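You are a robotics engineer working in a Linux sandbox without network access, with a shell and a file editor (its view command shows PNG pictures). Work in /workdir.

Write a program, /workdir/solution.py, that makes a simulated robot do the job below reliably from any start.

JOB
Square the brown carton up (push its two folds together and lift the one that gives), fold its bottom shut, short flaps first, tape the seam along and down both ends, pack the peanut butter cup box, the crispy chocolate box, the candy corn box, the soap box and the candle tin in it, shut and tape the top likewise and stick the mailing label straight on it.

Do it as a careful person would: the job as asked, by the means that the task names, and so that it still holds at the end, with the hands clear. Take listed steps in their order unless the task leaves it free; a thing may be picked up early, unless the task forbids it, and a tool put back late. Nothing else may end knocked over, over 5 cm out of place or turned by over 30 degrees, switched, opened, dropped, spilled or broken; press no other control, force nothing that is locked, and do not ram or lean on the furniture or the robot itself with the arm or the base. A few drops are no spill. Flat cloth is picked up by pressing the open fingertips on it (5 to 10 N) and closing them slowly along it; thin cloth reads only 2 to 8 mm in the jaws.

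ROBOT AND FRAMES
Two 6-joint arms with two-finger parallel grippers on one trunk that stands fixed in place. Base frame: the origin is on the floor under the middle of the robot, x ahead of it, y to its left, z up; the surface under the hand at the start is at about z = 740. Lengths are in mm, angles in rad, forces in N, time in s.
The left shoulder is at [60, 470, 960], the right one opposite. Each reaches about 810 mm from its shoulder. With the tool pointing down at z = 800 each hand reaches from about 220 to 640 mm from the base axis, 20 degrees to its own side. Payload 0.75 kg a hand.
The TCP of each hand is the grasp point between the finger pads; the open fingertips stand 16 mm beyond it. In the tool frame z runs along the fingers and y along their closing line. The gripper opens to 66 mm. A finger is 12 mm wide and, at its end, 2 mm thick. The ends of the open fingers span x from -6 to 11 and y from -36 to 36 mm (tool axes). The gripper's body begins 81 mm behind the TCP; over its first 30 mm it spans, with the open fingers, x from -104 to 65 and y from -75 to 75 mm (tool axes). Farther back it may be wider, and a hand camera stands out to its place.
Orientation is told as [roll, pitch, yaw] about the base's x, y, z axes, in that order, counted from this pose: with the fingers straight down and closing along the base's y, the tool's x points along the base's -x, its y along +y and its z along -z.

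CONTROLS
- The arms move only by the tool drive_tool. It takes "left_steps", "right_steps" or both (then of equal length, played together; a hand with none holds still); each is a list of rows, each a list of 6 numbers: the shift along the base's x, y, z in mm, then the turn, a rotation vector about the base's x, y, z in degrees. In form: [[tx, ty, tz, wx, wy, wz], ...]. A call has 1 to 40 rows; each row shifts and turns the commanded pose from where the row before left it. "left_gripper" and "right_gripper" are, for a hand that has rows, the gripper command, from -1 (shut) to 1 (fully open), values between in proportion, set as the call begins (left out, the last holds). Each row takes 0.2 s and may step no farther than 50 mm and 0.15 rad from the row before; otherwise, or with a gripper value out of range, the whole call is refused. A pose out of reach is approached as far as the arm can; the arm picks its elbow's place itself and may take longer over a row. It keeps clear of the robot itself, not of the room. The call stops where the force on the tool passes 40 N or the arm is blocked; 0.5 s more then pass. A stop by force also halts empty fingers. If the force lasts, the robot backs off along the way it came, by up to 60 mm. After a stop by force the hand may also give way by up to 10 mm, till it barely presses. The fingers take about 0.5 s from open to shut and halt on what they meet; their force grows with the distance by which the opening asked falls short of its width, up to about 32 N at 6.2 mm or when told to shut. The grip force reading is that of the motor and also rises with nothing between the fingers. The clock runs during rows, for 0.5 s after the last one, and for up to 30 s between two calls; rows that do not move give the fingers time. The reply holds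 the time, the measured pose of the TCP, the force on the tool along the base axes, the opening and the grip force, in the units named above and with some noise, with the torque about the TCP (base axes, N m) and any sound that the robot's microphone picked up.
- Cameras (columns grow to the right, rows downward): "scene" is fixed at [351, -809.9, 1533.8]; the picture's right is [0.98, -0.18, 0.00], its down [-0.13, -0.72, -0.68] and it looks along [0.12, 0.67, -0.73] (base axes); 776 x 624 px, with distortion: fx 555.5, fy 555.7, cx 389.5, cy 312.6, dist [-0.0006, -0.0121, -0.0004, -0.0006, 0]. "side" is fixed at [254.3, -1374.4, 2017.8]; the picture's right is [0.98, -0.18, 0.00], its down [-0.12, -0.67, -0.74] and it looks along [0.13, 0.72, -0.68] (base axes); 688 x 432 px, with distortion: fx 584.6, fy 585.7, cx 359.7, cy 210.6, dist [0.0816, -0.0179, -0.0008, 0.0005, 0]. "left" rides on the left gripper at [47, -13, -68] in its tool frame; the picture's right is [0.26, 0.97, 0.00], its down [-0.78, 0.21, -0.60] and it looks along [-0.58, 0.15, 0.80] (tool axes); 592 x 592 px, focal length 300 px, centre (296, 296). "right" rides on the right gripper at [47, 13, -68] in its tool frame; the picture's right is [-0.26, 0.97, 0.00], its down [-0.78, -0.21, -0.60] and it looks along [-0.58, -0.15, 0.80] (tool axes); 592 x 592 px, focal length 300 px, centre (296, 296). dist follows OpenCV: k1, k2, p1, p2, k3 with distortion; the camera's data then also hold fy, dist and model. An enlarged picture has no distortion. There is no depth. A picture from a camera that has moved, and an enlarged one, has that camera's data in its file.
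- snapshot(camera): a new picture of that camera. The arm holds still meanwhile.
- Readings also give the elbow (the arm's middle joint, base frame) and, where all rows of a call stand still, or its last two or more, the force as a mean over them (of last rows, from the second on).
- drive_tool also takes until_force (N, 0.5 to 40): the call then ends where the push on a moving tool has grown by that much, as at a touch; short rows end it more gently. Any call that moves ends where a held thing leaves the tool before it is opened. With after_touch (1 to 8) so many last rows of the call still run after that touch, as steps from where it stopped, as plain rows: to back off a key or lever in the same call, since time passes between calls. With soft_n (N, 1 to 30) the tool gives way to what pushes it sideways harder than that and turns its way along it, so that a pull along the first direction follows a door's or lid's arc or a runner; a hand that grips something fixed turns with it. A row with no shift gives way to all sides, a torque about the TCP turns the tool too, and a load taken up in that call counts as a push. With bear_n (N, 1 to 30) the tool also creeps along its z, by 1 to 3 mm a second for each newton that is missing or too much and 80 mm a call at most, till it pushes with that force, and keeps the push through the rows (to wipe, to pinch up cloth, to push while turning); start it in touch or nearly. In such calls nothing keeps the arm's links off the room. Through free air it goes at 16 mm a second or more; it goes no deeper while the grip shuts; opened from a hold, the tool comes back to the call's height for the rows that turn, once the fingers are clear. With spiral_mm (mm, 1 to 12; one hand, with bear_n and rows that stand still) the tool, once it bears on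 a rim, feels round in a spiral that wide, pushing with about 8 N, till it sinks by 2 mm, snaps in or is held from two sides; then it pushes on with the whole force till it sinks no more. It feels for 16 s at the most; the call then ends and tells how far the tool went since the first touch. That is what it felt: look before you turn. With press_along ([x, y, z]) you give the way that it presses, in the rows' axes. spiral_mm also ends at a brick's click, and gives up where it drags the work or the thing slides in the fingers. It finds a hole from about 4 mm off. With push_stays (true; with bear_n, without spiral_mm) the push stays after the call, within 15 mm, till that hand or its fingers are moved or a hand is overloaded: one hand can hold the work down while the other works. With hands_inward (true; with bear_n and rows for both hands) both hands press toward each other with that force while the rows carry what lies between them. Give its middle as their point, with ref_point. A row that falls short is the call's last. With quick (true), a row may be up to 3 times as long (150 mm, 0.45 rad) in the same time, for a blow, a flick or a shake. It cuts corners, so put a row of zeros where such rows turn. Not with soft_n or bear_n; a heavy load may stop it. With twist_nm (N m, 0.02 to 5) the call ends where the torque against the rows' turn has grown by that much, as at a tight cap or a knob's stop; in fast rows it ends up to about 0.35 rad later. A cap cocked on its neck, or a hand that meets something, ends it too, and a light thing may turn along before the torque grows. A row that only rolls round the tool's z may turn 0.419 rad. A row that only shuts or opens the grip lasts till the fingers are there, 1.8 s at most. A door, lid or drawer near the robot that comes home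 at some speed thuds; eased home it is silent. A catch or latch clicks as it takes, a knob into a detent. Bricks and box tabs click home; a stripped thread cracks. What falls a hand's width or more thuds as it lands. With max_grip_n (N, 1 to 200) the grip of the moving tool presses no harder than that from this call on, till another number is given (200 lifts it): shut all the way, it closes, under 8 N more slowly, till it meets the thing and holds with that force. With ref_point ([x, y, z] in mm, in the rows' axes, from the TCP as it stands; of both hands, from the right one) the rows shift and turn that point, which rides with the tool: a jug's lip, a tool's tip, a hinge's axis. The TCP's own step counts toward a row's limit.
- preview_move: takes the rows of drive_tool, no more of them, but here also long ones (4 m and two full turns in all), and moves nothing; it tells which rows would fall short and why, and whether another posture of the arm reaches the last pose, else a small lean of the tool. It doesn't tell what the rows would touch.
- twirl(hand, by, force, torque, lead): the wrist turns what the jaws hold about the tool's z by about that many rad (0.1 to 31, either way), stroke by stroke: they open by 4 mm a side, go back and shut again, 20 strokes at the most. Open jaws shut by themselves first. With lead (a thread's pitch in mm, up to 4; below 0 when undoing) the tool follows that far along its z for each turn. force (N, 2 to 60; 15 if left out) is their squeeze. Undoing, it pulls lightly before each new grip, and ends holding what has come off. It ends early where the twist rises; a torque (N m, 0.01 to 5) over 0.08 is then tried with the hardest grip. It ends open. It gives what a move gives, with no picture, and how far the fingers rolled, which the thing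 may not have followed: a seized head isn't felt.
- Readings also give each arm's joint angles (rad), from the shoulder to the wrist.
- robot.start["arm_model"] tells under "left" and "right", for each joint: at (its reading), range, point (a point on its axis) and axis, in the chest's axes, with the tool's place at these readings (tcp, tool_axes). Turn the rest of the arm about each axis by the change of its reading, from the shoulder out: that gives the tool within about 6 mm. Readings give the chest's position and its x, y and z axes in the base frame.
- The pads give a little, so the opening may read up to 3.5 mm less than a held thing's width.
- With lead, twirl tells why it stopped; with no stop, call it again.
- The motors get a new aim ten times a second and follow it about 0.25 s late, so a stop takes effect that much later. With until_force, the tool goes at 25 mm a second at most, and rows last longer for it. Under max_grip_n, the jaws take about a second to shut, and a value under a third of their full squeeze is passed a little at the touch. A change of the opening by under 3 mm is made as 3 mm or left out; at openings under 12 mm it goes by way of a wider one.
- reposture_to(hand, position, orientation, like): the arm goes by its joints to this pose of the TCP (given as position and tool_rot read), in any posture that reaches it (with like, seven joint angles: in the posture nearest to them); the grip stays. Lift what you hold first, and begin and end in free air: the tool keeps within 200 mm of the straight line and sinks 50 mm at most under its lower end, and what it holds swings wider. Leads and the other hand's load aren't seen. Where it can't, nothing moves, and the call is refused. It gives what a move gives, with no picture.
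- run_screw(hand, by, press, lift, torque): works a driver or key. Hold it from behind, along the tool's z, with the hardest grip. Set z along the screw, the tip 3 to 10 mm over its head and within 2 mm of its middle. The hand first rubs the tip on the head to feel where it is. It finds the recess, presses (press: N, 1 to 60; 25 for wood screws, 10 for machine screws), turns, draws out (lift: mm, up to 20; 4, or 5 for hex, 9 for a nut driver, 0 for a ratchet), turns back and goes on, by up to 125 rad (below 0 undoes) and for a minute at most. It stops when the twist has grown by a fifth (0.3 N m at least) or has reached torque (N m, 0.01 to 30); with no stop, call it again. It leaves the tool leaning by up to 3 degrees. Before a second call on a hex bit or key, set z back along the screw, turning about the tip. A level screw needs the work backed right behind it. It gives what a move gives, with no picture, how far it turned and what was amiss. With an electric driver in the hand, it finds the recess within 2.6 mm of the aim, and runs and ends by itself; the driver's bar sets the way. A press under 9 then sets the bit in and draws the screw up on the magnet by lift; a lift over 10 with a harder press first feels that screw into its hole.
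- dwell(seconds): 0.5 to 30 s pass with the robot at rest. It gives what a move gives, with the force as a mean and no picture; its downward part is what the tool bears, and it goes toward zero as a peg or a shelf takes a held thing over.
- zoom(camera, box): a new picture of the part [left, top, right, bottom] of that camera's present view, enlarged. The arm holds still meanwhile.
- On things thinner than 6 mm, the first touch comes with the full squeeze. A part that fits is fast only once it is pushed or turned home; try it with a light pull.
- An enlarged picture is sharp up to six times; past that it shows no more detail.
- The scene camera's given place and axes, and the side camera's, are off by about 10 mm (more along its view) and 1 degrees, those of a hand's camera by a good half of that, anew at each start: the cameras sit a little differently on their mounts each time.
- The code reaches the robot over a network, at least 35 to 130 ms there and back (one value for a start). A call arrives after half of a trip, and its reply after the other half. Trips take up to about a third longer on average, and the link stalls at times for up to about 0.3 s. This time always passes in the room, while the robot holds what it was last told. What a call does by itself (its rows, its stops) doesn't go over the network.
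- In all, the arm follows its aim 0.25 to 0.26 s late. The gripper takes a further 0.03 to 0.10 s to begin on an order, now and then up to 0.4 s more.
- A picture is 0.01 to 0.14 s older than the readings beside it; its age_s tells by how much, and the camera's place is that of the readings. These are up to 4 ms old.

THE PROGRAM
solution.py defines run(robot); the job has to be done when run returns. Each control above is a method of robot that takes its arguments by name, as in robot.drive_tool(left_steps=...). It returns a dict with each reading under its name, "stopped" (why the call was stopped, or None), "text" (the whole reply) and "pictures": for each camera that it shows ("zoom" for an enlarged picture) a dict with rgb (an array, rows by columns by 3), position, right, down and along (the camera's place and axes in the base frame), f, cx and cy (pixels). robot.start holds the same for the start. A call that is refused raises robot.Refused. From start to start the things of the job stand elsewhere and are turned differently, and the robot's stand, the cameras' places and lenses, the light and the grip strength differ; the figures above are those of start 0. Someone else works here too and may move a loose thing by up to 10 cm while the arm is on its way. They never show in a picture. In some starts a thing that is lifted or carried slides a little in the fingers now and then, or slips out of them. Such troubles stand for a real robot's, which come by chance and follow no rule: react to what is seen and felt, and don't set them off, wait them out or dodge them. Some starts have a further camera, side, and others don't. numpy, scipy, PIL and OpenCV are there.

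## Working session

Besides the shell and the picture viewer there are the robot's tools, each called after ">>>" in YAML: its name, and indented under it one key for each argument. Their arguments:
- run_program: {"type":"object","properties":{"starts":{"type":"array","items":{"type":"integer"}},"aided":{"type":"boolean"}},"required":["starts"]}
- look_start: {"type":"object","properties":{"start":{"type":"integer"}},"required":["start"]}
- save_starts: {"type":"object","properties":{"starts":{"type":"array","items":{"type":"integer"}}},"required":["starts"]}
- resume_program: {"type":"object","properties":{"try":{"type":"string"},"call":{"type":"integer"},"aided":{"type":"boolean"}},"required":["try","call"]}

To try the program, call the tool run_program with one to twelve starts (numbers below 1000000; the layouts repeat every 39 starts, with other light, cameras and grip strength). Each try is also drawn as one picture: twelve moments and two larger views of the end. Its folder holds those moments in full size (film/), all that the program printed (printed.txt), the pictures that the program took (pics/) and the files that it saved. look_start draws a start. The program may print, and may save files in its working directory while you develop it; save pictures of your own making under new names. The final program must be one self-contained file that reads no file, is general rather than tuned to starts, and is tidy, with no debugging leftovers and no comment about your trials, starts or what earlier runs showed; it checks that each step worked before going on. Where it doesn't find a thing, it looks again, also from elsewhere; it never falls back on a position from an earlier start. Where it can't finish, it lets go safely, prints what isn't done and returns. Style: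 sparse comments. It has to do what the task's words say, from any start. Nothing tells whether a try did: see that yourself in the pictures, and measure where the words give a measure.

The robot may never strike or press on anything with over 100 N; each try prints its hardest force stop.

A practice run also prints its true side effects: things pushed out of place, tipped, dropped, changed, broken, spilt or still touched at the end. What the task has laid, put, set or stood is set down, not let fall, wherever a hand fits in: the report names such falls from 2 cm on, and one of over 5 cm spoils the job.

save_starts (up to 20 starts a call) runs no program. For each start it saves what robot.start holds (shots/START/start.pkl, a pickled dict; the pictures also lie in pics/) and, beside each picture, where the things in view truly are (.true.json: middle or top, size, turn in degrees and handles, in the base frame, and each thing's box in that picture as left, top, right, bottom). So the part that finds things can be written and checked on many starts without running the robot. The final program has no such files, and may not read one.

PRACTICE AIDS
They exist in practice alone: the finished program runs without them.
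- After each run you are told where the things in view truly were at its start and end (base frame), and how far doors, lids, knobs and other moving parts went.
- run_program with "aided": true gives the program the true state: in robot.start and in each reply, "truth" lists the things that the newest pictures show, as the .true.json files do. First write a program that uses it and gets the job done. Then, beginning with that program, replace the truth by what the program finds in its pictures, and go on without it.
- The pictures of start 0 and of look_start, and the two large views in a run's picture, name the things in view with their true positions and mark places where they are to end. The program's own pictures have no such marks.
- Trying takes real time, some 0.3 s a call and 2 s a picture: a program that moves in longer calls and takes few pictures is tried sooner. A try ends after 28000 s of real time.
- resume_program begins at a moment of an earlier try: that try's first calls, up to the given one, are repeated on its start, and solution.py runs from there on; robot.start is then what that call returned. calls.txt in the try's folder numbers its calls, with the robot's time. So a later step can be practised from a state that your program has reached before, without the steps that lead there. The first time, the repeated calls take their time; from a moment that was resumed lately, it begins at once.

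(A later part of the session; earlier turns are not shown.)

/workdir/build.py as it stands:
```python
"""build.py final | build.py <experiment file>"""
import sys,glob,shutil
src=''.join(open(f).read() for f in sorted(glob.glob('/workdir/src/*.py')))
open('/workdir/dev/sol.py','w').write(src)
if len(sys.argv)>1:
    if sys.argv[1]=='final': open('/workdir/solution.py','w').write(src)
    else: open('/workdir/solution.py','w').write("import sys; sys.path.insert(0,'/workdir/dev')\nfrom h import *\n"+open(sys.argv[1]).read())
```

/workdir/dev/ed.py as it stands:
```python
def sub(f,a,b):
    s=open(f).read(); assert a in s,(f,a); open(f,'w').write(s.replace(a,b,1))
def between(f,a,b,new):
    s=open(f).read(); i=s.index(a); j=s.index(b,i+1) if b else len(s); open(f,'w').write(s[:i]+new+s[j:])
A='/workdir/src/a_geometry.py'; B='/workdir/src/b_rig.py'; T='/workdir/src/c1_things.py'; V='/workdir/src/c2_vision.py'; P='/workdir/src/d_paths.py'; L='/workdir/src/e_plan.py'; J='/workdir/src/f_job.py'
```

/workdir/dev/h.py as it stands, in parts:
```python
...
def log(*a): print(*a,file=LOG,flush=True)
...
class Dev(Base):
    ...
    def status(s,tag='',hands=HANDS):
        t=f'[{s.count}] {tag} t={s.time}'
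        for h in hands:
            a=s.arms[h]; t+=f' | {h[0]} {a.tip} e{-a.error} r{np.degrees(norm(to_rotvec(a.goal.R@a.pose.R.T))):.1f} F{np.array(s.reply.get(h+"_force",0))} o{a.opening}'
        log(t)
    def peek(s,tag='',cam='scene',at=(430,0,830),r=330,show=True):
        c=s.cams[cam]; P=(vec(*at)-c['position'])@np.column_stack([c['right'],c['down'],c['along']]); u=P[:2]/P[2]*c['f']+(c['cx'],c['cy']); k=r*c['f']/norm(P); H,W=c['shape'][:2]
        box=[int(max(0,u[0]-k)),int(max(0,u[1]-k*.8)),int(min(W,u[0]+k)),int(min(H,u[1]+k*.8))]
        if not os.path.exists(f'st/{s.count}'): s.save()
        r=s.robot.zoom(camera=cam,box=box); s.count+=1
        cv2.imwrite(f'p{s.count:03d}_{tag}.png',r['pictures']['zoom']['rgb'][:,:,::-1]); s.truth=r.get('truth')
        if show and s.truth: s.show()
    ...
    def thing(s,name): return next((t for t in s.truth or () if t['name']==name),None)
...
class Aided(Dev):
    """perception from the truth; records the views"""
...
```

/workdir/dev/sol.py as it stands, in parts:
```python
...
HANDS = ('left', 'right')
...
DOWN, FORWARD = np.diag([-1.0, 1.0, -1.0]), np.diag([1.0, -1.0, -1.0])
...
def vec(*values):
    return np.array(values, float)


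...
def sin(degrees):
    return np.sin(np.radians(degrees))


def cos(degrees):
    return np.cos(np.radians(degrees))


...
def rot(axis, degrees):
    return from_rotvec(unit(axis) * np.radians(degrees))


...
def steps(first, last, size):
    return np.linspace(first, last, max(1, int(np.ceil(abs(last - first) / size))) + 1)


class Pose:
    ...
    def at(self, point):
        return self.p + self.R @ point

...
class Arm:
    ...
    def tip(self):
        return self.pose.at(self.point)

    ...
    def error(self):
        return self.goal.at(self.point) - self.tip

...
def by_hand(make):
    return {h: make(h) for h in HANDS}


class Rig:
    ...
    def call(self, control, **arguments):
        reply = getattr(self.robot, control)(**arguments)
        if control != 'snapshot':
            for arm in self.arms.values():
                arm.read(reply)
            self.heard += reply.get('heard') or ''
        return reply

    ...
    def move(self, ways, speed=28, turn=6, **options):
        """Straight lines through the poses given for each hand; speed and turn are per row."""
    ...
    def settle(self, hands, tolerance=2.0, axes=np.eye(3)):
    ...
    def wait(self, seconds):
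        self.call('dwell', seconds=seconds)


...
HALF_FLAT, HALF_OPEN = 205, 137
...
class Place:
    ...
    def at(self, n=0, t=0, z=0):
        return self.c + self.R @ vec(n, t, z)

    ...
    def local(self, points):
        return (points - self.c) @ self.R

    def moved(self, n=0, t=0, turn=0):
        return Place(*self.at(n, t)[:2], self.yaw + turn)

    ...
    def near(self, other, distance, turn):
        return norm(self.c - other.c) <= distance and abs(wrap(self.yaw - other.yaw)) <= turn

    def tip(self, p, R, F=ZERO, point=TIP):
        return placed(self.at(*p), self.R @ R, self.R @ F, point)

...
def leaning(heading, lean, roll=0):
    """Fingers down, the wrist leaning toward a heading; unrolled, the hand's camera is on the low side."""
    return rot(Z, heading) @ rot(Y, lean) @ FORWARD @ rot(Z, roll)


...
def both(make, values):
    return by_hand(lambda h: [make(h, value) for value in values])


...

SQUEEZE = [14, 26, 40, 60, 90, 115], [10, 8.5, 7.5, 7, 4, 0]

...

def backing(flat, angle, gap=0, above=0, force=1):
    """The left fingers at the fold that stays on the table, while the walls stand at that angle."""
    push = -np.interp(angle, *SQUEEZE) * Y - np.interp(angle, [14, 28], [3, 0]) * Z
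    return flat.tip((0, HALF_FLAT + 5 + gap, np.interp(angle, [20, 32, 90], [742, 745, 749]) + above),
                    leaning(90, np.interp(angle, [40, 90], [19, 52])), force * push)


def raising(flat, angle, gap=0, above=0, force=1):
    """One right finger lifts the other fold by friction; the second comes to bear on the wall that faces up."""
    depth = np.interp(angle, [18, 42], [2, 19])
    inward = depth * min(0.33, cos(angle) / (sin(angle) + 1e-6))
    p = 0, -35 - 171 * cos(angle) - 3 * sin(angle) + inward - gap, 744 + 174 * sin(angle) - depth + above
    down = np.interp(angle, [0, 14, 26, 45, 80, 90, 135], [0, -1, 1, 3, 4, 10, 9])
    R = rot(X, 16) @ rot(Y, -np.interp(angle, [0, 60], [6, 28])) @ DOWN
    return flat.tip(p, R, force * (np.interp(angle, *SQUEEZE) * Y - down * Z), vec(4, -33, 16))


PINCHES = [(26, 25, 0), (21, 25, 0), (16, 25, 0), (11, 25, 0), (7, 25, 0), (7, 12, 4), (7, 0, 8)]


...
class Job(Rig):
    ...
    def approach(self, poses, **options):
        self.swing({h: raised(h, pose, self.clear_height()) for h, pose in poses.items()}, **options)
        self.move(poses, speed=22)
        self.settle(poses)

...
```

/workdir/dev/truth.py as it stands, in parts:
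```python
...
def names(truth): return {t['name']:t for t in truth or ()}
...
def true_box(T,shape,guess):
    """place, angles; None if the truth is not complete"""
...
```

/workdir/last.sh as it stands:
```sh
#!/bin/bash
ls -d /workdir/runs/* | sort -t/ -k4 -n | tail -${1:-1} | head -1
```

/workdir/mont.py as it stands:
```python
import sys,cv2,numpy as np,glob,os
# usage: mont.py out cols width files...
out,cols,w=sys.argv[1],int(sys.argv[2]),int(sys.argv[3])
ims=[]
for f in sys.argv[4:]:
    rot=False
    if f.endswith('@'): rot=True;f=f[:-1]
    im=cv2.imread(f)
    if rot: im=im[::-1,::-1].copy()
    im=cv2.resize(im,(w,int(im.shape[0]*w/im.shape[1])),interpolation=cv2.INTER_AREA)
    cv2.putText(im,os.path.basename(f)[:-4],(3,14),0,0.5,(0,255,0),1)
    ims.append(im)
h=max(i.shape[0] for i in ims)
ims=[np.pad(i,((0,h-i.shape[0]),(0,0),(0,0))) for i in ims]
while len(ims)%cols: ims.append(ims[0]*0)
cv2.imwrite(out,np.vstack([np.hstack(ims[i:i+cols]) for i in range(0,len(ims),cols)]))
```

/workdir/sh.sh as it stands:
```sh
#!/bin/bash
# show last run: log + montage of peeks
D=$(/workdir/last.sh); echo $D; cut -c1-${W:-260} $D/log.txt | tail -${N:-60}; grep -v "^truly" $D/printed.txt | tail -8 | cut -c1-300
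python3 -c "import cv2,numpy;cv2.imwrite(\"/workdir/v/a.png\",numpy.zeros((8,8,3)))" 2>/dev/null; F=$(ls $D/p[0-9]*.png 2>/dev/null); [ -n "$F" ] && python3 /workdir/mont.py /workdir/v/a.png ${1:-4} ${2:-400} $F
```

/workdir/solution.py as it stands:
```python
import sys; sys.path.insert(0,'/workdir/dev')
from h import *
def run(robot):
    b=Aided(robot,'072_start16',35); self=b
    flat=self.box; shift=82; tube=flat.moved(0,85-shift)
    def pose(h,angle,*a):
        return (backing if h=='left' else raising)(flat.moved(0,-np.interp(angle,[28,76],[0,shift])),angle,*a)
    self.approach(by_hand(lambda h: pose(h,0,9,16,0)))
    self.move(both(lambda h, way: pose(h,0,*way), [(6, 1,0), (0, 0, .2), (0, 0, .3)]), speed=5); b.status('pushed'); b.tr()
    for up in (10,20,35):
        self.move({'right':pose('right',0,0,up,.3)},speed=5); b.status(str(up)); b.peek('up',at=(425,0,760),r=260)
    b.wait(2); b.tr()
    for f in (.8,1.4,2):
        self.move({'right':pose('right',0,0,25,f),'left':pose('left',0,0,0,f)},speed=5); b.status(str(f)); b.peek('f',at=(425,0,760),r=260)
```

>>> resume_program:
  try: "072_start16"
  call: 35
  aided: true

```text
start 16: the program crashed; ended at 65 s after 17 calls; force stops 0; side effects: parcel right is still touched; parcel left is still touched; picture: runs/076_start16/film.png
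truly, at the start (base frame, mm): brown carton middle [439.0, 75.0, 742.0], turned -90.0 degrees; peanut butter cup box middle [611.0, 437.0, 760.0], turned -6.0 degrees; brown carton inside top [394.0, 75.0, 828.0], turned -90.0 degrees; crispy chocolate box middle [601.0, 345.0, 759.0], turned -4.0 degrees; candy corn box middle [477.0, 452.0, 761.0], turned -9.0 degrees; soap box middle [472.0, 359.0, 761.0], turned -6.0 degrees; candle tin middle [384.0, 408.0, 764.0], turned -96.0 degrees; mailing label middle [464.0, -469.0, 821.0], turned -90.0 degrees; brown carton back bottom flap middle [345.0, -95.0, 752.0], turned to 0.0 degrees (shut 90.0, open 0.0); brown carton front bottom flap middle [345.0, 75.0, 742.0], turned to 0.0 degrees (shut 90.0, open 0.0); brown carton left bottom flap middle [349.0, 110.0, 749.0], turned to 0.0 degrees (shut 90.0, open 0.0); brown carton back wall middle [439.0, -95.0, 752.0], turned to 178.0 degrees (shut 90.0, open 0.0); brown carton right bottom flap middle [349.0, -130.0, 745.0], turned to -0.0 degrees (shut 90.0, open 0.0); brown carton left wall middle [439.0, 110.0, 749.0], turned to 2.0 degrees (shut 90.0, open 0.0); brown carton right wall middle [439.0, -130.0, 745.0], turned to 2.0 degrees (shut 90.0, open 0.0); brown carton back top flap middle [533.0, -95.0, 752.0], turned to 0.0 degrees (shut 90.0, open 0.0)
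truly, at the end (base frame, mm): brown carton middle [428.0, 79.0, 749.0], turned -90.0 degrees; peanut butter cup box middle [611.0, 437.0, 760.0], turned -6.0 degrees; brown carton inside top [384.0, 85.0, 836.0], turned -90.0 degrees; crispy chocolate box middle [601.0, 345.0, 759.0], turned -4.0 degrees; candy corn box middle [477.0, 452.0, 761.0], turned -9.0 degrees; soap box middle [472.0, 359.0, 761.0], turned -6.0 degrees; candle tin middle [384.0, 408.0, 764.0], turned -96.0 degrees; mailing label middle [464.0, -469.0, 821.0], turned -90.0 degrees; brown carton right wall middle [429.0, -125.0, 765.0], turned to 2.0 degrees (shut 90.0, open 0.0); brown carton left wall middle [428.0, 115.0, 754.0], turned to 2.0 degrees (shut 90.0, open 0.0); brown carton back wall middle [428.0, -89.0, 769.0], turned to 178.0 degrees (shut 90.0, open 0.0); brown carton right top flap middle [518.0, -125.0, 765.0], turned to -0.0 degrees (shut 90.0, open 0.0); brown carton right bottom flap middle [339.0, -125.0, 765.0], turned to 0.0 degrees (shut 90.0, open 0.0); brown carton left bottom flap middle [338.0, 115.0, 754.0], turned to 0.0 degrees (shut 90.0, open 0.0); brown carton left top flap middle [518.0, 115.0, 754.0], turned to 0.0 degrees (shut 90.0, open 0.0); brown carton back top flap middle [522.0, -89.0, 769.0], turned to 0.0 degrees (shut 90.0, open 0.0)
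truly, parts that move: brown carton back bottom flap turns from 90 (shut) to 0 (open) degrees: 0 at the start, 0 to 0 on the way, 0 at the end; brown carton front bottom flap turns from 90 (shut) to 0 (open) degrees: 0 at the start, 0 to 0.1 on the way, 0.1 at the end; brown carton left bottom flap turns from 90 (shut) to 0 (open) degrees: 0 at the start, 0 to 0 on the way, 0 at the end; brown carton back wall turns from 90 (shut) to 0 (open) degrees: 178 at the start, 178 to 178 on the way, 178 at the end; brown carton right bottom flap turns from 90 (shut) to 0 (open) degrees: -0 at the start, -0 to -0 on the way, 0 at the end; brown carton left wall turns from 90 (shut) to 0 (open) degrees: 2 at the start, 2 to 2 on the way, 2 at the end; brown carton right wall turns from 90 (shut) to 0 (open) degrees: 2 at the start, 2 to 2 on the way, 2 at the end; brown carton back top flap turns from 90 (shut) to 0 (open) degrees: 0 at the start, 0 to 0 on the way, 0 at the end
Traceback (most recent call last):
  File "solution.py", line 14, in run
    self.move({'right':pose('right',0,0,25,f),'left':pose('left',0,0,0,f)},speed=5); b.status(str(f)); b.peek('f',at=(425,0,760),r=260)
    ~~~~~~~~~^^^^^^^^^^^^^^^^^^^^^^^^^^^^^^^^^^^^^^^^^^^^^^^^^^^^^^^^^^^^^^^^^^^^^^
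  File "/workdir/dev/sol.py", line 267, in move
    self.drive({h: path[i:i + 40] for h, path in paths.items()}, **options)
    ~~~~~~~~~~^^^^^^^^^^^^^^^^^^^^^^^^^^^^^^^^^^^^^^^^^^^^^^^^^^^^^^^^^^^^^
  File "/workdir/dev/h.py", line 25, in drive
    s.keep(); before={h:s.arms[h].angles for h in paths}; Base.drive(s,paths,**k)
                                                          ~~~~~~~~~~^^^^^^^^^^^^^
  File "/workdir/dev/sol.py", line 254, in drive
    raise Trouble(stopped)
sol.Trouble: stopped in row 3 (right hand): the arm was blocked (hand on something outside); the commanded pose is now the measured one
```

```bash
cd /workdir && W=230 ./sh.sh 3 500
```

```text
/workdir/runs/076_start16
[38] pushed t=53.2 | l [424.7 205.7 741.2] e[-0.3 -1.3 -0.8] r0.3 F[-5.1  6.8  3.7] o66.0 | r [ 423.5 -174.9  750.7] e[-1.5  1.7 -0.4] r0.3 F[-3.5 -6.   2.1] o66.0
      C [426.0, 80.0, 742.0] y-91.0 t0, back T=0, back wall=178, left B=0, left T=0, left wall=2, right B=0, right T=-0, right wall=2
[40] 10 t=54.4 | l [424.7 205.7 741.2] e[-0.3 -1.3 -0.8] r0.3 F[-5.1  6.9  4.6] o66.0 | r [ 423.3 -175.1  758.1] e[-1.7  1.5 -3. ] r0.5 F[-0.2 -3.3 -3.6] o66.0
      C [426.0, 79.0, 744.0] y-91.0 t1, back T=0, back wall=178, left B=0, left T=0, left wall=2, right B=0, right T=-0, right wall=2
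[42] 20 t=55.6 | l [425.1 205.4 740.8] e[ 0.1 -1.6 -1.2] r0.4 F[-1.9  5.   3.2] o66.0 | r [ 422.7 -175.1  768.3] e[-2.3  1.5 -2.8] r0.5 F[-0.5 -3.7 -3.8] o66.0
      C [426.0, 79.0, 747.0] y-91.0 t3, back T=0, back wall=178, left B=0, left T=0, left wall=2, right B=0, right T=-0, right wall=2
[44] 35 t=57.0 | l [425.1 205.4 740.8] e[ 0.1 -1.6 -1.2] r0.5 F[-2.4  5.9  4.7] o66.0 | r [ 423.1 -174.2  784.1] e[-1.9  2.4 -2. ] r0.5 F[ 0.2 -2.3 -3.9] o66.0
      C [426.0, 79.0, 752.0] y-91.0 t5, back T=0, back wall=178, left B=0, left T=0, left wall=2, right B=0, right T=-0, right wall=2
      C [426.0, 79.0, 752.0] y-91.0 t5, back T=0, back wall=178, left B=0, left T=0, left wall=2, right B=0, right T=-0, right wall=2
[48] 0.8 t=61.3 | l [425.1 205.5 740.8] e[ 0.1 -1.5 -1.2] r0.2 F[-3.6 11.3  6.6] o66.0 | r [ 426.2 -174.1  776.2] e[1.2 2.5 0.1] r0.2 F[ -3.1 -12.    2.7] o66.0
      C [427.0, 79.0, 749.0] y-90.0 t4, back T=0, back wall=178, left B=0, left T=0, left wall=2, right B=0, right T=-0, right wall=2
[50] 1.4 t=62.7 | l [424.9 206.  740.5] e[-0.1 -1.  -1.5] r0.5 F[-1.5 19.1 11.6] o66.0 | r [ 427.7 -174.1  775.7] e[ 2.7  2.5 -0.4] r0.4 F[ -1.6 -20.2   1.8] o66.0
      C [428.0, 80.0, 749.0] y-90.0 t4, back T=0, back wall=178, left B=0, left T=0, left wall=2, right B=0, right T=-0, right wall=2
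STOP 52 stopped in row 3 (right hand): the arm was blocked (hand on something outside); the commanded pose is now the 
    self.drive({h: path[i:i + 40] for h, path in paths.items()}, **options)
    ~~~~~~~~~~^^^^^^^^^^^^^^^^^^^^^^^^^^^^^^^^^^^^^^^^^^^^^^^^^^^^^^^^^^^^^
  File "/workdir/dev/h.py", line 25, in drive
    s.keep(); before={h:s.arms[h].angles for h in paths}; Base.drive(s,paths,**k)
                                                          ~~~~~~~~~~^^^^^^^^^^^^^
  File "/workdir/dev/sol.py", line 254, in drive
    raise Trouble(stopped)
sol.Trouble: stopped in row 3 (right hand): the arm was blocked (hand on something outside); the commanded pose is now the measured one
```

```bash
cd /workdir
python3 - <<'E'
import sys; sys.path.insert(0,'dev')
from ed import *
sub(P,"SQUEEZE = [14, 26, 40, 60, 90, 115], [10, 8.5, 7.5, 7, 4, 0]","SQUEEZE = [14, 26, 40, 60, 90, 115], [15, 11, 7.5, 7, 4, 0]")
between(P,'def backing','PINCHES =','''def backing(flat, angle, gap=0, above=0, force=1):
    """The left fingers at the fold that stays on the table, while the walls stand at that angle."""
    push = -np.interp(angle, *SQUEEZE) * Y + np.interp(angle, [14, 28], [1, 0]) * vec(0, 3.5, -5)
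    return flat.tip((0, HALF_FLAT + 5 + gap, np.interp(angle, [20, 32, 90], [742, 745, 749]) + above),
                    leaning(90, np.interp(angle, [40, 90], [19, 52])), force * push)


def raising(flat, angle, gap=0, above=0, force=1):
    """The right fingers at the fold that gives; as it rises, one of them swings over onto the upper wall."""
    depth, pitch = np.interp(angle, [16, 40], [2, 19]), np.interp(angle, [22, 40], [0, 28])
    spin, roll = np.interp(angle, [40, 72], [0, 90]), np.interp(angle, [40, 60], [12, 16])
    inward = depth * min(sin(roll), cos(angle) / (sin(angle) + 1e-6)) - (5 + 0.36 * depth) * cos(spin)
    p = -22, -35 - 171 * cos(angle) - 3 * sin(angle) + inward - gap, 744 + 174 * sin(angle) - depth + above
    down = np.interp(angle, [10, 26, 45, 80, 90, 135], [0, 2, 3, 4, 10, 9])
    R = rot(X, roll) @ rot(Y, -pitch) @ rot(Z, spin - 90) @ FORWARD
    return flat.tip(p, R, force * (np.interp(angle, *SQUEEZE) * Y - down * Z), vec(4, 33, 16))


''')
E
cat > exp/e3.py <<'E'
def run(robot):
    b=Aided(robot,'072_start16',35); self=b
    flat=self.box; shift=82; tube=flat.moved(0,85-shift)
    def pose(h,angle,*a):
        return (backing if h=='left' else raising)(flat.moved(0,-np.interp(angle,[28,76],[0,shift])),angle,*a)
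    self.approach(by_hand(lambda h: pose(h,0,9,16,0)))
    self.move(both(lambda h, way: pose(h,0,*way), [(6, 1,0), (0, 0, .15), (0, 0, 1)]), speed=5); b.status('pushed'); b.tr()
    A=[0,22,40,56,72,90]
    for a0,a1 in zip(A,A[1:]):
        self.move(both(pose, steps(a0, a1, 3))); b.status(str(a1)); b.peek(str(a1))
    self.move({'left':[pose('left',90,25,10,0),pose('left',90,90,90,0),pose('left',90,150,190,0)]}); b.status('left up'); b.peek('up')
    for a0,a1 in ((90,112),(112,138)):
        self.move({'right': [pose('right',a) for a in steps(a0,a1,4)]}); b.status(str(a1)); b.peek(str(a1))
    self.wait(10)
    self.move({'right': [pose('right',a,0,0,(a-90)/60) for a in steps(135,90,7.5)]+[pose('right',90,10,50,0)]}); b.peek('end')
E
python3 build.py exp/e3.py
```

```text
(no output)
```

>>> resume_program:
  try: "072_start16"
  call: 35
  aided: true

```text
start 16: the program crashed; ended at 66 s after 12 calls; force stops 1, the hardest at 40 N; side effects: parcel right is still touched; parcel left is still touched; picture: runs/077_start16/film.png
truly, at the start (base frame, mm): brown carton middle [439.0, 75.0, 742.0], turned -90.0 degrees; peanut butter cup box middle [611.0, 437.0, 760.0], turned -6.0 degrees; brown carton inside top [394.0, 75.0, 828.0], turned -90.0 degrees; crispy chocolate box middle [601.0, 345.0, 759.0], turned -4.0 degrees; candy corn box middle [477.0, 452.0, 761.0], turned -9.0 degrees; soap box middle [472.0, 359.0, 761.0], turned -6.0 degrees; candle tin middle [384.0, 408.0, 764.0], turned -96.0 degrees; mailing label middle [464.0, -469.0, 821.0], turned -90.0 degrees; brown carton back bottom flap middle [345.0, -95.0, 752.0], turned to 0.0 degrees (shut 90.0, open 0.0); brown carton front bottom flap middle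 [345.0, 75.0, 742.0], turned to 0.0 degrees (shut 90.0, open 0.0); brown carton left bottom flap middle [349.0, 110.0, 749.0], turned to 0.0 degrees (shut 90.0, open 0.0); brown carton back wall middle [439.0, -95.0, 752.0], turned to 178.0 degrees (shut 90.0, open 0.0); brown carton right bottom flap middle [349.0, -130.0, 745.0], turned to -0.0 degrees (shut 90.0, open 0.0); brown carton left wall middle [439.0, 110.0, 749.0], turned to 2.0 degrees (shut 90.0, open 0.0); brown carton right wall middle [439.0, -130.0, 745.0], turned to 2.0 degrees (shut 90.0, open 0.0); brown carton back top flap middle [533.0, -95.0, 752.0], turned to 0.0 degrees (shut 90.0, open 0.0)
truly, at the end (base frame, mm): brown carton middle [441.0, 63.0, 781.0], turned -91.0 degrees; peanut butter cup box middle [611.0, 437.0, 760.0], turned -6.0 degrees; brown carton inside top [399.0, 91.0, 865.0], turned -91.0 degrees; crispy chocolate box middle [601.0, 345.0, 759.0], turned -4.0 degrees; candy corn box middle [477.0, 452.0, 761.0], turned -9.0 degrees; soap box middle [472.0, 359.0, 761.0], turned -6.0 degrees; candle tin middle [384.0, 408.0, 764.0], turned -96.0 degrees; mailing label middle [464.0, -469.0, 821.0], turned -90.0 degrees; brown carton right wall middle [439.0, -131.0, 849.0], turned to 2.2 degrees (shut 90.0, open 0.0); brown carton left wall middle [442.0, 98.0, 777.0], turned to 2.2 degrees (shut 90.0, open 0.0); brown carton right bottom flap middle [349.0, -129.0, 852.0], turned to 0.0 degrees (shut 90.0, open 0.0); brown carton back wall middle [440.0, -95.0, 845.0], turned to 177.8 degrees (shut 90.0, open 0.0); brown carton left bottom flap middle [352.0, 100.0, 779.0], turned to 0.0 degrees (shut 90.0, open 0.0); brown carton left top flap middle [532.0, 97.0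, 775.0], turned to 0.0 degrees (shut 90.0, open 0.0); brown carton right top flap middle [529.0, -132.0, 847.0], turned to -0.0 degrees (shut 90.0, open 0.0); brown carton back bottom flap middle [346.0, -93.0, 847.0], turned to 0.0 degrees (shut 90.0, open 0.0)
truly, parts that move: brown carton back bottom flap turns from 90 (shut) to 0 (open) degrees: 0 at the start, 0 to 0 on the way, 0 at the end; brown carton front bottom flap turns from 90 (shut) to 0 (open) degrees: 0 at the start, 0 to 0.1 on the way, 0.1 at the end; brown carton left bottom flap turns from 90 (shut) to 0 (open) degrees: 0 at the start, 0 to 0 on the way, 0 at the end; brown carton back wall turns from 90 (shut) to 0 (open) degrees: 178 at the start, 177.8 to 178 on the way, 177.8 at the end; brown carton right bottom flap turns from 90 (shut) to 0 (open) degrees: -0 at the start, -0 to -0 on the way, 0 at the end; brown carton left wall turns from 90 (shut) to 0 (open) degrees: 2 at the start, 2 to 2.2 on the way, 2.2 at the end; brown carton right wall turns from 90 (shut) to 0 (open) degrees: 2 at the start, 2 to 2.2 on the way, 2.2 at the end; brown carton back top flap turns from 90 (shut) to 0 (open) degrees: 0 at the start, 0 to 0 on the way, 0 at the end
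Traceback (most recent call last):
  File "solution.py", line 12, in run
    self.move(both(pose, steps(a0, a1, 3))); b.status(str(a1)); b.peek(str(a1))
    ~~~~~~~~~^^^^^^^^^^^^^^^^^^^^^^^^^^^^^^
  File "/workdir/dev/sol.py", line 267, in move
    self.drive({h: path[i:i + 40] for h, path in paths.items()}, **options)
    ~~~~~~~~~~^^^^^^^^^^^^^^^^^^^^^^^^^^^^^^^^^^^^^^^^^^^^^^^^^^^^^^^^^^^^^
  File "/workdir/dev/h.py", line 25, in drive
    s.keep(); before={h:s.arms[h].angles for h in paths}; Base.drive(s,paths,**k)
                                                          ~~~~~~~~~~^^^^^^^^^^^^^
  File "/workdir/dev/sol.py", line 254, in drive
    raise Trouble(stopped)
sol.Trouble: stopped in row 8 (left hand): the force on the tool passed its limit at 40 N (the readings are from after the stop); the commanded pose is now the measured one
```

```bash
cd /workdir && W=230 ./sh.sh 4 400
```

```text
/workdir/runs/077_start16
[39] pushed t=55.2 | l [425.1 208.6 740.9] e[ 0.1  1.6 -1.1] r0.6 F[-6.9 21.4 11.3] o66.0 | r [ 438.3 -211.4  742.2] e[2.3 2.9 0.2] r0.6 F[ -5.1 -24.4   2.4] o66.0
      C [427.0, 83.0, 742.0] y-90.0 t0, back wall=178, left B=0, left T=0, left wall=2, right B=0, right T=-0, right wall=2
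[41] 22 t=57.8 | l [425.4 208.3 740.9] e[ 0.4  1.3 -1.6] r0.6 F[-4.8 17.7  5.2] o66.0 | r [ 438.5 -206.   801.1] e[ 2.5 -2.4 -1.9] r0.9 F[ -1.2 -17.4  -2. ] o66.0
      C [427.0, 83.0, 759.0] y-90.0 t8, back wall=178, left B=0, left T=0, left wall=2, right B=0, right T=-0, right wall=2
[43] 40 t=60.1 | l [430.2 201.7 741.1] e[ 5.2 15.2 -4.4] r1.2 F[-3.2 17.5  0.1] o66.0 | r [ 432.1 -210.3  845.7] e[ 0.  -7.8 -6.3] r2.6 F[  3.  -10.5   1.6] o65.8
      C [429.0, 77.0, 768.0] y-91.0 t12, back wall=178, left B=0, left T=0, left wall=2, right B=0, right T=-0, right wall=2
[45] 56 t=63.6 | l [437.4 188.8 742.4] e[12.4 29.6 -4.3] r1.7 F[-5.1 25.8 13.6] o66.0 | r [ 434.2 -189.3  881.2] e[ 10.6 -21.6  -4.7] r2.9 F[  0.3 -18.7   2.2] o66.0
      C [436.0, 68.0, 779.0] y-91.0 t17, back B=0, back wall=178, left B=0, left T=0, left wall=2, right B=0, right T=-0, right wall=2
STOP 47 stopped in row 8 (left hand): the force on the tool passed its limit at 40 N (the readings are from after the 
    self.drive({h: path[i:i + 40] for h, path in paths.items()}, **options)
    ~~~~~~~~~~^^^^^^^^^^^^^^^^^^^^^^^^^^^^^^^^^^^^^^^^^^^^^^^^^^^^^^^^^^^^^
  File "/workdir/dev/h.py", line 25, in drive
    s.keep(); before={h:s.arms[h].angles for h in paths}; Base.drive(s,paths,**k)
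                                                          ~~~~~~~~~~^^^^^^^^^^^^^
  File "/workdir/dev/sol.py", line 254, in drive
    raise Trouble(stopped)
sol.Trouble: stopped in row 8 (left hand): the force on the tool passed its limit at 40 N (the readings are from after the stop); the commanded pose is now the measured one
```

View /workdir/v/a.png

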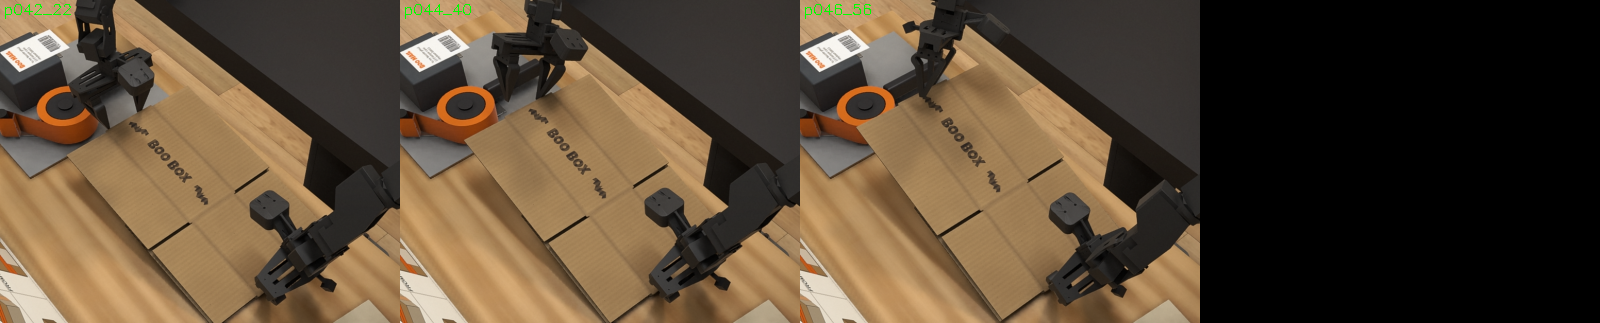

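```bash
cd /workdir && for r in 069 070 071; do echo == $r; cut -c1-200 runs/${r}_start16/log.txt | grep -v "^\[.*| l" | cut -c1-160 | head -50; ls runs/${r}_start16; done; ls exp; cat exp/e2.py | head -50
```

```text
== 069
   ==> [(5.3, [440.0, 74.0, 742.0], 0, 756), (9.2, [440.0, 73.0, 742.0], 0, 767)] rest 2.0 (441.0, -12.0) turned 0.0
   ==> [(5.6, [442.0, 72.0, 743.0], 0, 755), (9.9, [442.0, 71.0, 743.0], 0, 768)] rest 2.0 (441.0, -14.0) turned 0.0
   ==> [(2.0, [443.0, 71.0, 744.0], 1, 755), (2.0, [443.0, 71.0, 748.0], 3, 768)] rest 2.0 (444.0, -14.0) turned 0.0
   ==> [(2.0, [447.0, 72.0, 744.0], 1, 755), (2.0, [447.0, 72.0, 748.0], 3, 768)] rest 2.0 (448.0, -14.0) turned 0.0
   ==> [(2.0, [448.0, 39.0, 742.0], 0, 759), (2.0, [448.0, 39.0, 742.0], 0, 773)] rest 2.0 (446.0, -50.0) turned 0.0
   ==> [(2.0, [447.0, 35.0, 743.0], 0, 762), (2.0, [447.0, 35.0, 743.0], 0, 774)] rest 2.0 (447.0, -51.0) turned 0.0
calls.txt
film
film.png
log.txt
pics
printed.txt
rec.pkl
solution.py
st
== 070
[35] t=45.9 flat (438.5, 16.0) turned 1.0 d[-0.5 -4. ] 1.0 wall 2.0 z 749.0 tilt 0 
12 14 743 [np.float64(740.4), np.float64(741.6)] ==> 2.0 [438.0, 99.0, 747.0] 3 761
12 14 745.5 [np.float64(741.2), np.float64(743.7)] ==> 8.0 [439.0, 98.0, 742.0] 0 764
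12 14 748 [np.float64(740.5), np.float64(746.3)] ==> 8.6 [440.0, 97.0, 742.0] 0 766
12 14 750.5 [np.float64(741.4), np.float64(748.5)] ==> 2.0 [433.0, 64.0, 742.0] 0 773
12 21 743 [np.float64(741.9), np.float64(747.8)] ==> 2.0 [417.0, 50.0, 746.0] 2 765
12 21 745.5 [np.float64(743.5), np.float64(748.6)] ==> 2.0 [458.0, 44.0, 746.0] 2 766
12 21 748 [np.float64(743.1), np.float64(749.9)] ==> 2.0 [465.0, 35.0, 745.0] 2 771
12 21 750.5 [np.float64(741.3), np.float64(752.2)] ==> 2.0 [461.0, 34.0, 743.0] 1 774
12 28 743 [np.float64(741.9), np.float64(748.3)] ==> 2.0 [457.0, 34.0, 746.0] 2 767
12 28 745.5 [np.float64(742.2), np.float64(748.7)] ==> 2.0 [457.0, 34.0, 746.0] 2 767
12 28 748 [np.float64(742.0), np.float64(751.1)] ==> 2.0 [457.0, 34.0, 746.0] 2 771
12 28 750.5 [np.float64(742.8), np.float64(752.3)] ==> 2.0 [459.0, 34.0, 743.0] 1 773
12 35 743 [np.float64(743.1), np.float64(748.4)] ==> 2.0 [451.0, 32.0, 747.0] 2 766
12 35 745.5 [np.float64(743.3), np.float64(748.9)] ==> 2.0 [449.0, 33.0, 747.0] 2 769
12 35 748 [np.float64(744.5), np.float64(749.9)] ==> 2.0 [448.0, 33.0, 745.0] 2 771
12 35 750.5 [np.float64(742.7), np.float64(753.9)] ==> 2.0 [440.0, 32.0, 743.0] 1 774
22 14 743 [np.float64(741.1), np.float64(748.9)] ==> 2.0 [436.0, 32.0, 746.0] 2 766
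22 14 745.5 [np.float64(740.5), np.float64(748.9)] ==> 2.0 [436.0, 32.0, 746.0] 2 768
22 14 748 [np.float64(742.2), np.float64(749.9)] ==> 2.0 [432.0, 31.0, 745.0] 2 770
22 14 750.5 [np.float64(742.7), np.float64(753.2)] ==> 2.0 [433.0, 32.0, 745.0] 2 772
22 21 743 [np.float64(741.9), np.float64(749.3)] ==> 2.0 [428.0, 31.0, 746.0] 2 766
22 21 745.5 [np.float64(742.8), np.float64(749.2)] ==> 2.0 [423.0, 31.0, 746.0] 2 769
22 21 748 [np.float64(741.9), np.float64(750.7)] ==> 2.0 [423.0, 31.0, 746.0] 2 771
22 21 750.5 [np.float64(741.9), np.float64(752.8)] ==> 2.0 [422.0, 30.0, 744.0] 1 772
22 28 743 [np.float64(741.9), np.float64(748.8)] ==> 2.0 [421.0, 30.0, 746.0] 2 766
22 28 745.5 [np.float64(742.8), np.float64(749.6)] ==> 2.0 [420.0, 30.0, 746.0] 2 767
22 28 748 [np.float64(742.3), np.float64(750.4)] ==> 2.0 [420.0, 30.0, 746.0] 2 769
22 28 750.5 [np.float64(742.9), np.float64(751.6)] ==> 2.0 [420.0, 30.0, 744.0] 1 773
22 35 743 [np.float64(741.8), np.float64(749.0)] ==> 2.0 [416.0, 30.0, 747.0] 2 765
22 35 745.5 [np.float64(742.7), np.float64(748.9)] ==> 2.0 [412.0, 29.0, 747.0] 2 767
22 35 748 [np.float64(743.5), np.float64(749.6)] ==> 2.0 [413.0, 30.0, 746.0] 2 769
22 35 750.5 [np.float64(744.2), np.float64(752.3)] ==> 2.0 [413.0, 30.0, 744.0] 1 773
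calls.txt
film
film.png
log.txt
pics
printed.txt
rec.pkl
solution.py
st
vw
== 071
15 12 16 741 [([211.3, 740.8], 20.7), ([-209.4, 741.7], -25.9)] ==> 8.7 [439.0, 101.0, 742.0] 0 761
15 12 16 744 [([212.0, 740.7], 17.1), ([-208.3, 744.5], -21.2)] ==> 8.3 [443.0, 102.0, 742.0] 0 764
15 12 16 746 [([211.9, 740.4], 19.8), ([-208.1, 745.6], -23.2)] ==> 9.1 [444.0, 102.0, 742.0] 0 766
15 12 22 741 [([211.8, 741.2], 20.2), ([-208.6, 741.5], -25.1)] ==> 8.6 [445.0, 102.0, 742.0] 0 761
15 12 22 744 [([209.7, 741.2], 20.0), ([-210.1, 743.7], -22.9)] ==> 8.1 [448.0, 101.0, 742.0] 0 764
15 12 22 746 [([212.9, 741.4], 17.4), ([-207.1, 745.7], -19.4)] ==> 9.3 [450.0, 103.0, 742.0] 0 767
15 12 28 741 [([211.4, 741.7], 20.7), ([-207.5, 741.0], -23.7)] ==> 9.6 [454.0, 104.0, 743.0] 0 763
15 12 28 744 [([209.9, 742.0], 17.4), ([-210.3, 743.6], -21.1)] ==> 8.2 [456.0, 102.0, 742.0] 0 764
15 12 28 746 [([211.3, 742.9], 18.7), ([-207.7, 745.8], -22.6)] ==> 3.1 [459.0, 103.0, 747.0] 2 767
calls.txt
film
film.png
log.txt
pics
printed.txt
rec.pkl
solution.py
st
e1.py
e2.py
e3.py
full.py
def run(robot):
    b=Dev(robot)
    def probe(tag,h,P,d,n=30):
        b.reposture(h,P)
        r=robot.preview_move(**{h+'_steps':[list(d)+[0,0,0]]*n})
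        log(tag,P.p,d,'|',r['text'][:420].replace('\n',' / '))
    for tilt in (7,18,30):
        probe(f'pinch{tilt}','right',Pose(vec(430,-130,853),leaning(180,90-tilt)),(-8,0,0))
    probe('pinch7 above','right',Pose(vec(280,-130,960),leaning(180,83)),(0,0,-5))
    g=Grasp(0).lying(Place(640,-330,0),120)
    probe('gun far','right',g+(-120*X+30*Z),(0,0,-5))
    probe('gun near','right',g+(-160*X+30*Z),(0,0,-5))
    probe('down','right',Pose(vec(150,-100,950),DOWN),(0,0,-5))
    b.reposture('right',Pose(vec(330,-150,900),leaning(-90,0)))
    b.reposture('left',watching('left',vec(330,-150,980),90,260,990)); b.hp('left')
    b.reposture('left',watching('left',vec(200,-50,833),60,200,1040)); b.hp('left')
    b.reposture('left',watching('left',vec(200,-50,833),100,260,960)); b.hp('left')
```

```bash
cd /workdir && tail -22 runs/071_start16/solution.py; cat > exp/e3.py <<'E'
def run(robot):
    b=Aided(robot,'072_start16',35); self=b
    def wall():
        t=b.thing(C+' left wall'); f=b.thing(C); return (t and t['now'], f and f['tilt'])
    def left(flat,lean,gap,above,F):
        return flat.tip((0,HALF_FLAT+gap,740+10*sin(lean)+above+1),leaning(90,lean),vec(0,-F,-min(F,2.5)),vec(-1,0,16))
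    def right(flat,kind,gap,above,F):
        if kind=='pad': return flat.tip((0,-HALF_FLAT-gap,743+above),rot(X,16)@rot(Y,-6)@DOWN,F*Y,vec(4,-33,16))
        lean,z=kind
        return flat.tip((0,-HALF_FLAT-gap,z+above),leaning(-90,lean),F*Y,vec(-1,0,16))
    for kind in [(12,744),(30,749),'pad']:
        for lean in (14,19,25,31,38):
            flat=self.box
            P=lambda gap,ab,F,lift=0: {'left':left(flat,lean,gap,ab,F),'right':right(flat,kind,gap,ab+lift,F)}
            self.move(P(12,18,0)); self.settle(HANDS)
            self.move(P(7,1,0),speed=6); self.move(P(0,0,5),speed=4)
            out=[]
            self.move(P(0,0,5,13),speed=4); out.append(wall())
            for F in (8,11,14,17):
                if out[-1][0] and out[-1][0]>3.5: break
                self.move(P(0,0,F,13)); out.append(wall())
            e=[b.arms[h].error.round(1) for h in HANDS]
            self.move(P(0,0,3,1),speed=4); self.move(P(10,1,0),speed=5); self.move(P(12,18,0))
            b.truth=None; b.call('snapshot',camera='scene'); r=true_box(names(b.truth),'flat',None); self.box=r[0] if r else flat
            log(kind,lean,out,*e,'rest',wall(),self.box)
E
python3 build.py exp/e3.py
```

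```text
import sys; sys.path.insert(0,'/workdir/dev')
from h import *
def run(robot):
    b=Aided(robot,'070_start16',35); self=b
    flat=self.box; home=flat
    def P(h,t,z,lean,F=0,down=0):
        s=SIDE[h]; return flat.tip((0,s*t,z),leaning(90*s,lean),vec(0,-s*F,-down))
    first=True
    for F,lr,ll,zr in list(itertools.product((15,),(12,),(16,22,28),(741,744,746)))+list(itertools.product((9,15),(2,19),(22,),(741,744,746))):
        L=dict(left=ll,right=lr); Zs=dict(left=740+5*sin(ll),right=zr)
        pre=by_hand(lambda h:P(h,217,Zs[h]+3,L[h]))
        if first: self.approach(pre); first=False
        FF=dict(left=F-4,right=F); dn=dict(left=5,right=0)
        self.move(by_hand(lambda h:[pre[h],P(h,213,Zs[h]+1,L[h]),P(h,210,Zs[h],L[h],1,dn[h]/2),P(h,210,Zs[h],L[h],FF[h],dn[h])]),speed=5); z0=[(flat.local(b.arms[h].tip)[1:].round(1).tolist(),b.reply[h+'_force'][1]) for h in HANDS]
        self.move({'right':P('right',209,zr+20,lr,F)},speed=4); b.call('snapshot',camera='scene'); T=names(b.truth)
        log(F,lr,ll,zr,z0,'==>',T.get(C+' left wall',T.get(C+' right wall'))['now'],T[C]['centre'],T[C]['tilt'],round(b.arms['right'].tip[2]))
        self.move(by_hand(lambda h:[P(h,210,Zs[h],L[h],FF[h]-3,dn[h]),P(h,212,Zs[h]+1,L[h]),pre[h]]),speed=6)
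        flat=true_box(T,'flat',None)[0].toward(home,0.3)
        if not flat.near(home,15,5): return
```

>>> resume_program:
  try: "072_start16"
  call: 35
  aided: true

```text
start 16: the program crashed; ended at 219 s after 155 calls; force stops 0; side effects: parcel tools was pushed out of place; parcel gun was pushed out of place; parcel back is still touched; parcel gun is still touched; picture: runs/078_start16/film.png
truly, at the start (base frame, mm): brown carton middle [439.0, 75.0, 742.0], turned -90.0 degrees; peanut butter cup box middle [611.0, 437.0, 760.0], turned -6.0 degrees; brown carton inside top [394.0, 75.0, 828.0], turned -90.0 degrees; crispy chocolate box middle [601.0, 345.0, 759.0], turned -4.0 degrees; candy corn box middle [477.0, 452.0, 761.0], turned -9.0 degrees; soap box middle [472.0, 359.0, 761.0], turned -6.0 degrees; candle tin middle [384.0, 408.0, 764.0], turned -96.0 degrees; mailing label middle [464.0, -469.0, 821.0], turned -90.0 degrees; brown carton back bottom flap middle [345.0, -95.0, 752.0], turned to 0.0 degrees (shut 90.0, open 0.0); brown carton front bottom flap middle [345.0, 75.0, 742.0], turned to 0.0 degrees (shut 90.0, open 0.0); brown carton left bottom flap middle [349.0, 110.0, 749.0], turned to 0.0 degrees (shut 90.0, open 0.0); brown carton back wall middle [439.0, -95.0, 752.0], turned to 178.0 degrees (shut 90.0, open 0.0); brown carton right bottom flap middle [349.0, -130.0, 745.0], turned to -0.0 degrees (shut 90.0, open 0.0); brown carton left wall middle [439.0, 110.0, 749.0], turned to 2.0 degrees (shut 90.0, open 0.0); brown carton right wall middle [439.0, -130.0, 745.0], turned to 2.0 degrees (shut 90.0, open 0.0); brown carton back top flap middle [533.0, -95.0, 752.0], turned to 0.0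 degrees (shut 90.0, open 0.0)
truly, at the end (base frame, mm): brown carton middle [521.0, -191.0, 747.0], turned -81.0 degrees; peanut butter cup box middle [611.0, 437.0, 760.0], turned -6.0 degrees; brown carton inside top [478.0, -198.0, 834.0], turned -81.0 degrees; crispy chocolate box middle [601.0, 345.0, 759.0], turned -4.0 degrees; candy corn box middle [477.0, 452.0, 761.0], turned -9.0 degrees; soap box middle [472.0, 359.0, 761.0], turned -6.0 degrees; candle tin middle [384.0, 408.0, 764.0], turned -96.0 degrees; mailing label middle [479.0, -552.0, 821.0], turned -119.0 degrees; brown carton right wall middle [553.0, -394.0, 751.0], turned to 2.0 degrees (shut 90.0, open 0.0); brown carton back wall middle [548.0, -359.0, 757.0], turned to 178.0 degrees (shut 90.0, open 0.0); brown carton right top flap middle [642.0, -380.0, 750.0], turned to 0.1 degrees (shut 90.0, open 0.0); black tape gun middle [608.0, -514.0, 775.0], turned -25.0 degrees; tool board middle [468.0, -449.0, 743.0], turned -96.0 degrees; brown carton right bottom flap middle [464.0, -408.0, 752.0], turned to 0.0 degrees (shut 90.0, open 0.0); brown carton back top flap middle [640.0, -345.0, 756.0], turned to 0.1 degrees (shut 90.0, open 0.0); brown carton back bottom flap middle [455.0, -374.0, 759.0], turned to -0.3 degrees (shut 90.0, open 0.0)
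truly, parts that move: brown carton back bottom flap turns from 90 (shut) to 0 (open) degrees: 0 at the start, -0.3 to 0.4 on the way, -0.3 at the end; brown carton front bottom flap turns from 90 (shut) to 0 (open) degrees: 0 at the start, 0 to 0.1 on the way, 0.1 at the end; brown carton left bottom flap turns from 90 (shut) to 0 (open) degrees: 0 at the start, 0 to 0 on the way, 0 at the end; brown carton back wall turns from 90 (shut) to 0 (open) degrees: 178 at the start, 174.1 to 178 on the way, 178 at the end; brown carton right bottom flap turns from 90 (shut) to 0 (open) degrees: -0 at the start, -0.1 to 0.5 on the way, 0 at the end; brown carton left wall turns from 90 (shut) to 0 (open) degrees: 2 at the start, 2 to 5.9 on the way, 2 at the end; brown carton right wall turns from 90 (shut) to 0 (open) degrees: 2 at the start, 2 to 5.9 on the way, 2 at the end; brown carton back top flap turns from 90 (shut) to 0 (open) degrees: 0 at the start, 0 to 0.1 on the way, 0.1 at the end
Traceback (most recent call last):
  File "solution.py", line 17, in run
    self.move(P(12,18,0)); self.settle(HANDS)
    ~~~~~~~~~^^^^^^^^^^^^
  File "/workdir/dev/sol.py", line 267, in move
    self.drive({h: path[i:i + 40] for h, path in paths.items()}, **options)
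    ~~~~~~~~~~^^^^^^^^^^^^^^^^^^^^^^^^^^^^^^^^^^^^^^^^^^^^^^^^^^^^^^^^^^^^^
  File "/workdir/dev/h.py", line 25, in drive
    s.keep(); before={h:s.arms[h].angles for h in paths}; Base.drive(s,paths,**k)
                                                          ~~~~~~~~~~^^^^^^^^^^^^^
  File "/workdir/dev/sol.py", line 249, in drive
    rows = {h + '_steps': [self.arms[h].row(goal) for goal in path] for h, path in paths.items()}
                           ~~~~~~~~~~~~~~~~^^^^^^
  File "/workdir/dev/sol.py", line 214, in row
    raise Trouble(f'the {self.hand} hand cannot reach {goal.p.round()}')
sol.Trouble: the left hand cannot reach [476. -51. 777.]
```

```bash
cd /workdir && W=230 ./sh.sh 4 400
```

```text
/workdir/runs/078_start16
(12, 744) 14 [(2.0, 2), (2.0, 2), (2.0, 2), (2.0, 2), (2.0, 2)] [-0.1  1.3  1.1] [-3.7  1.2 -0.4] rest (2.0, 0) (429.0, -6.0) turned 0.0
(12, 744) 19 [(2.1, 1), (5.5, 0)] [ 0.2 -1.2  1.7] [-0.9 -1.9 -0.4] rest (2.0, 0) (433.0, -6.0) turned 0.0
(12, 744) 25 [(2.0, 0), (2.0, 0), (2.0, 0), (2.0, 0), (2.0, 0)] [23.2 46.7 -5.6] [ 25.3 -52.8 -11.2] rest (2.0, 0) (430.0, -48.9) turned 2.0
(12, 744) 31 [(2.0, 1), (2.0, 1), (2.0, 1), (5.6, 0)] [ 1.2  4.5 -1.4] [-1.9 -0.  -0.5] rest (2.0, 0) (435.0, -49.9) turned 2.0
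(12, 744) 38 [(2.0, 2), (2.0, 2), (5.9, 0)] [-0.3  3.7 -2.2] [-0.9 -2.  -2.5] rest (2.0, 0) (438.0, -49.9) turned 2.0
(30, 749) 14 [(2.0, 0), (2.0, 0), (2.0, 0), (2.0, 0), (2.0, 0)] [30.2 50.7 -8.1] [ 22.2 -39.2  -0.5] rest (None, 0) (434.9, -103.5) turned 6.0
(30, 749) 19 [(2.0, 0), (2.0, 0), (2.0, 0), (2.0, 0), (2.0, 0)] [28.9 43.4 -6.1] [  9.7 -37.   -3.6] rest (None, 1) (443.6, -149.5) turned 14.0
(30, 749) 25 [(2.0, 0), (2.0, 1), (2.0, 1), (2.0, 1), (2.0, 1)] [19.3 33.6 -9.8] [ 22.4 -45.5   1.1] rest (None, 1) (439.2, -196.2) turned 23.0
(30, 749) 31 [(2.0, 1), (2.0, 1), (2.0, 1), (2.0, 1), (2.0, 1)] [  2.9  22.  -11.5] [ 18.7 -56.2  -1.5] rest (None, 1) (445.8, -242.9) turned 31.0
(30, 749) 38 [(2.0, 2), (2.0, 2), (2.0, 2), (2.0, 2), (2.0, 2)] [-13.8   3.3  -5.5] [ 16.8 -57.8  -1.3] rest (None, 1) (501.7, -252.4) turned 19.0
pad 14 [(2.0, 2), (2.0, 2), (2.0, 2), (2.0, 2), (2.0, 2)] [16.4 20.5 -3.3] [ 16.7 -54.3  -1.5] rest (None, 1) (534.3, -275.0) turned 9.0
    s.keep(); before={h:s.arms[h].angles for h in paths}; Base.drive(s,paths,**k)
                                                          ~~~~~~~~~~^^^^^^^^^^^^^
  File "/workdir/dev/sol.py", line 249, in drive
    rows = {h + '_steps': [self.arms[h].row(goal) for goal in path] for h, path in paths.items()}
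                           ~~~~~~~~~~~~~~~~^^^^^^
  File "/workdir/dev/sol.py", line 214, in row
    raise Trouble(f'the {self.hand} hand cannot reach {goal.p.round()}')
sol.Trouble: the left hand cannot reach [476. -51. 777.]
```

```bash
cd /workdir && cat > exp/e3.py <<'E'
def run(robot):
    b=Aided(robot,'072_start16',35); self=b; home=self.box
    def wall():
        t=b.thing(C+' left wall') or b.thing(C+' right wall'); f=b.thing(C); return (t and t['now'], f and f['tilt'])
    def left(flat,lean,gap,above,F):
        return flat.tip((0,HALF_FLAT+gap,740+10*sin(lean)+above),leaning(90,lean),vec(0,-F/2,-10*(F>0)),vec(-1,0,16))
    def right(flat,lean,gap,above,F):
        return flat.tip((0,-HALF_FLAT-gap,740+10*sin(lean)+above),leaning(-90,lean),F*Y,vec(-1,0,16))
    for F in (9,14):
      for lr in (12,17,21):
        for ll in (19,24,29,36):
            flat=self.box
            def P(gap,ab,F,lift=0,dx=0,lf=None):
                f=flat.moved(dx); return {'left':left(f,ll,gap,ab,F if lf is None else lf),'right':right(f,lr,gap,ab+lift,F)}
            self.move(P(8,16,0)); self.settle(HANDS)
            self.move(P(3,1,0),speed=6); self.move({'left':P(0,0,0,lf=1)['left'],'right':P(2,0,0)['right']},speed=4); self.move(P(0,0,F)); z=[flat.local(b.arms[h].pose.at(vec(-1,0,16)))[1:].round(1) for h in HANDS]
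            out=[]
            self.move(P(0,0,F,16),speed=4); out.append(wall()); b.wait(1); out.append(wall())
            e=[b.arms[h].error.round(1) for h in HANDS]
            self.move(P(0,0,F,1,np.clip(home.c[0]-flat.c[0],-8,8)),speed=4); self.move(P(0,0,0),speed=5); self.move(P(8,16,0))
            b.truth=None; b.call('snapshot',camera='scene'); r=true_box(names(b.truth),'flat',None); self.box=r[0] if r else flat
            log(F,lr,ll,out,*z,*e,'rest',wall(),self.box)
            if not self.box.near(home,45,8): return
E
python3 build.py exp/e3.py
```

```text
(no output)
```

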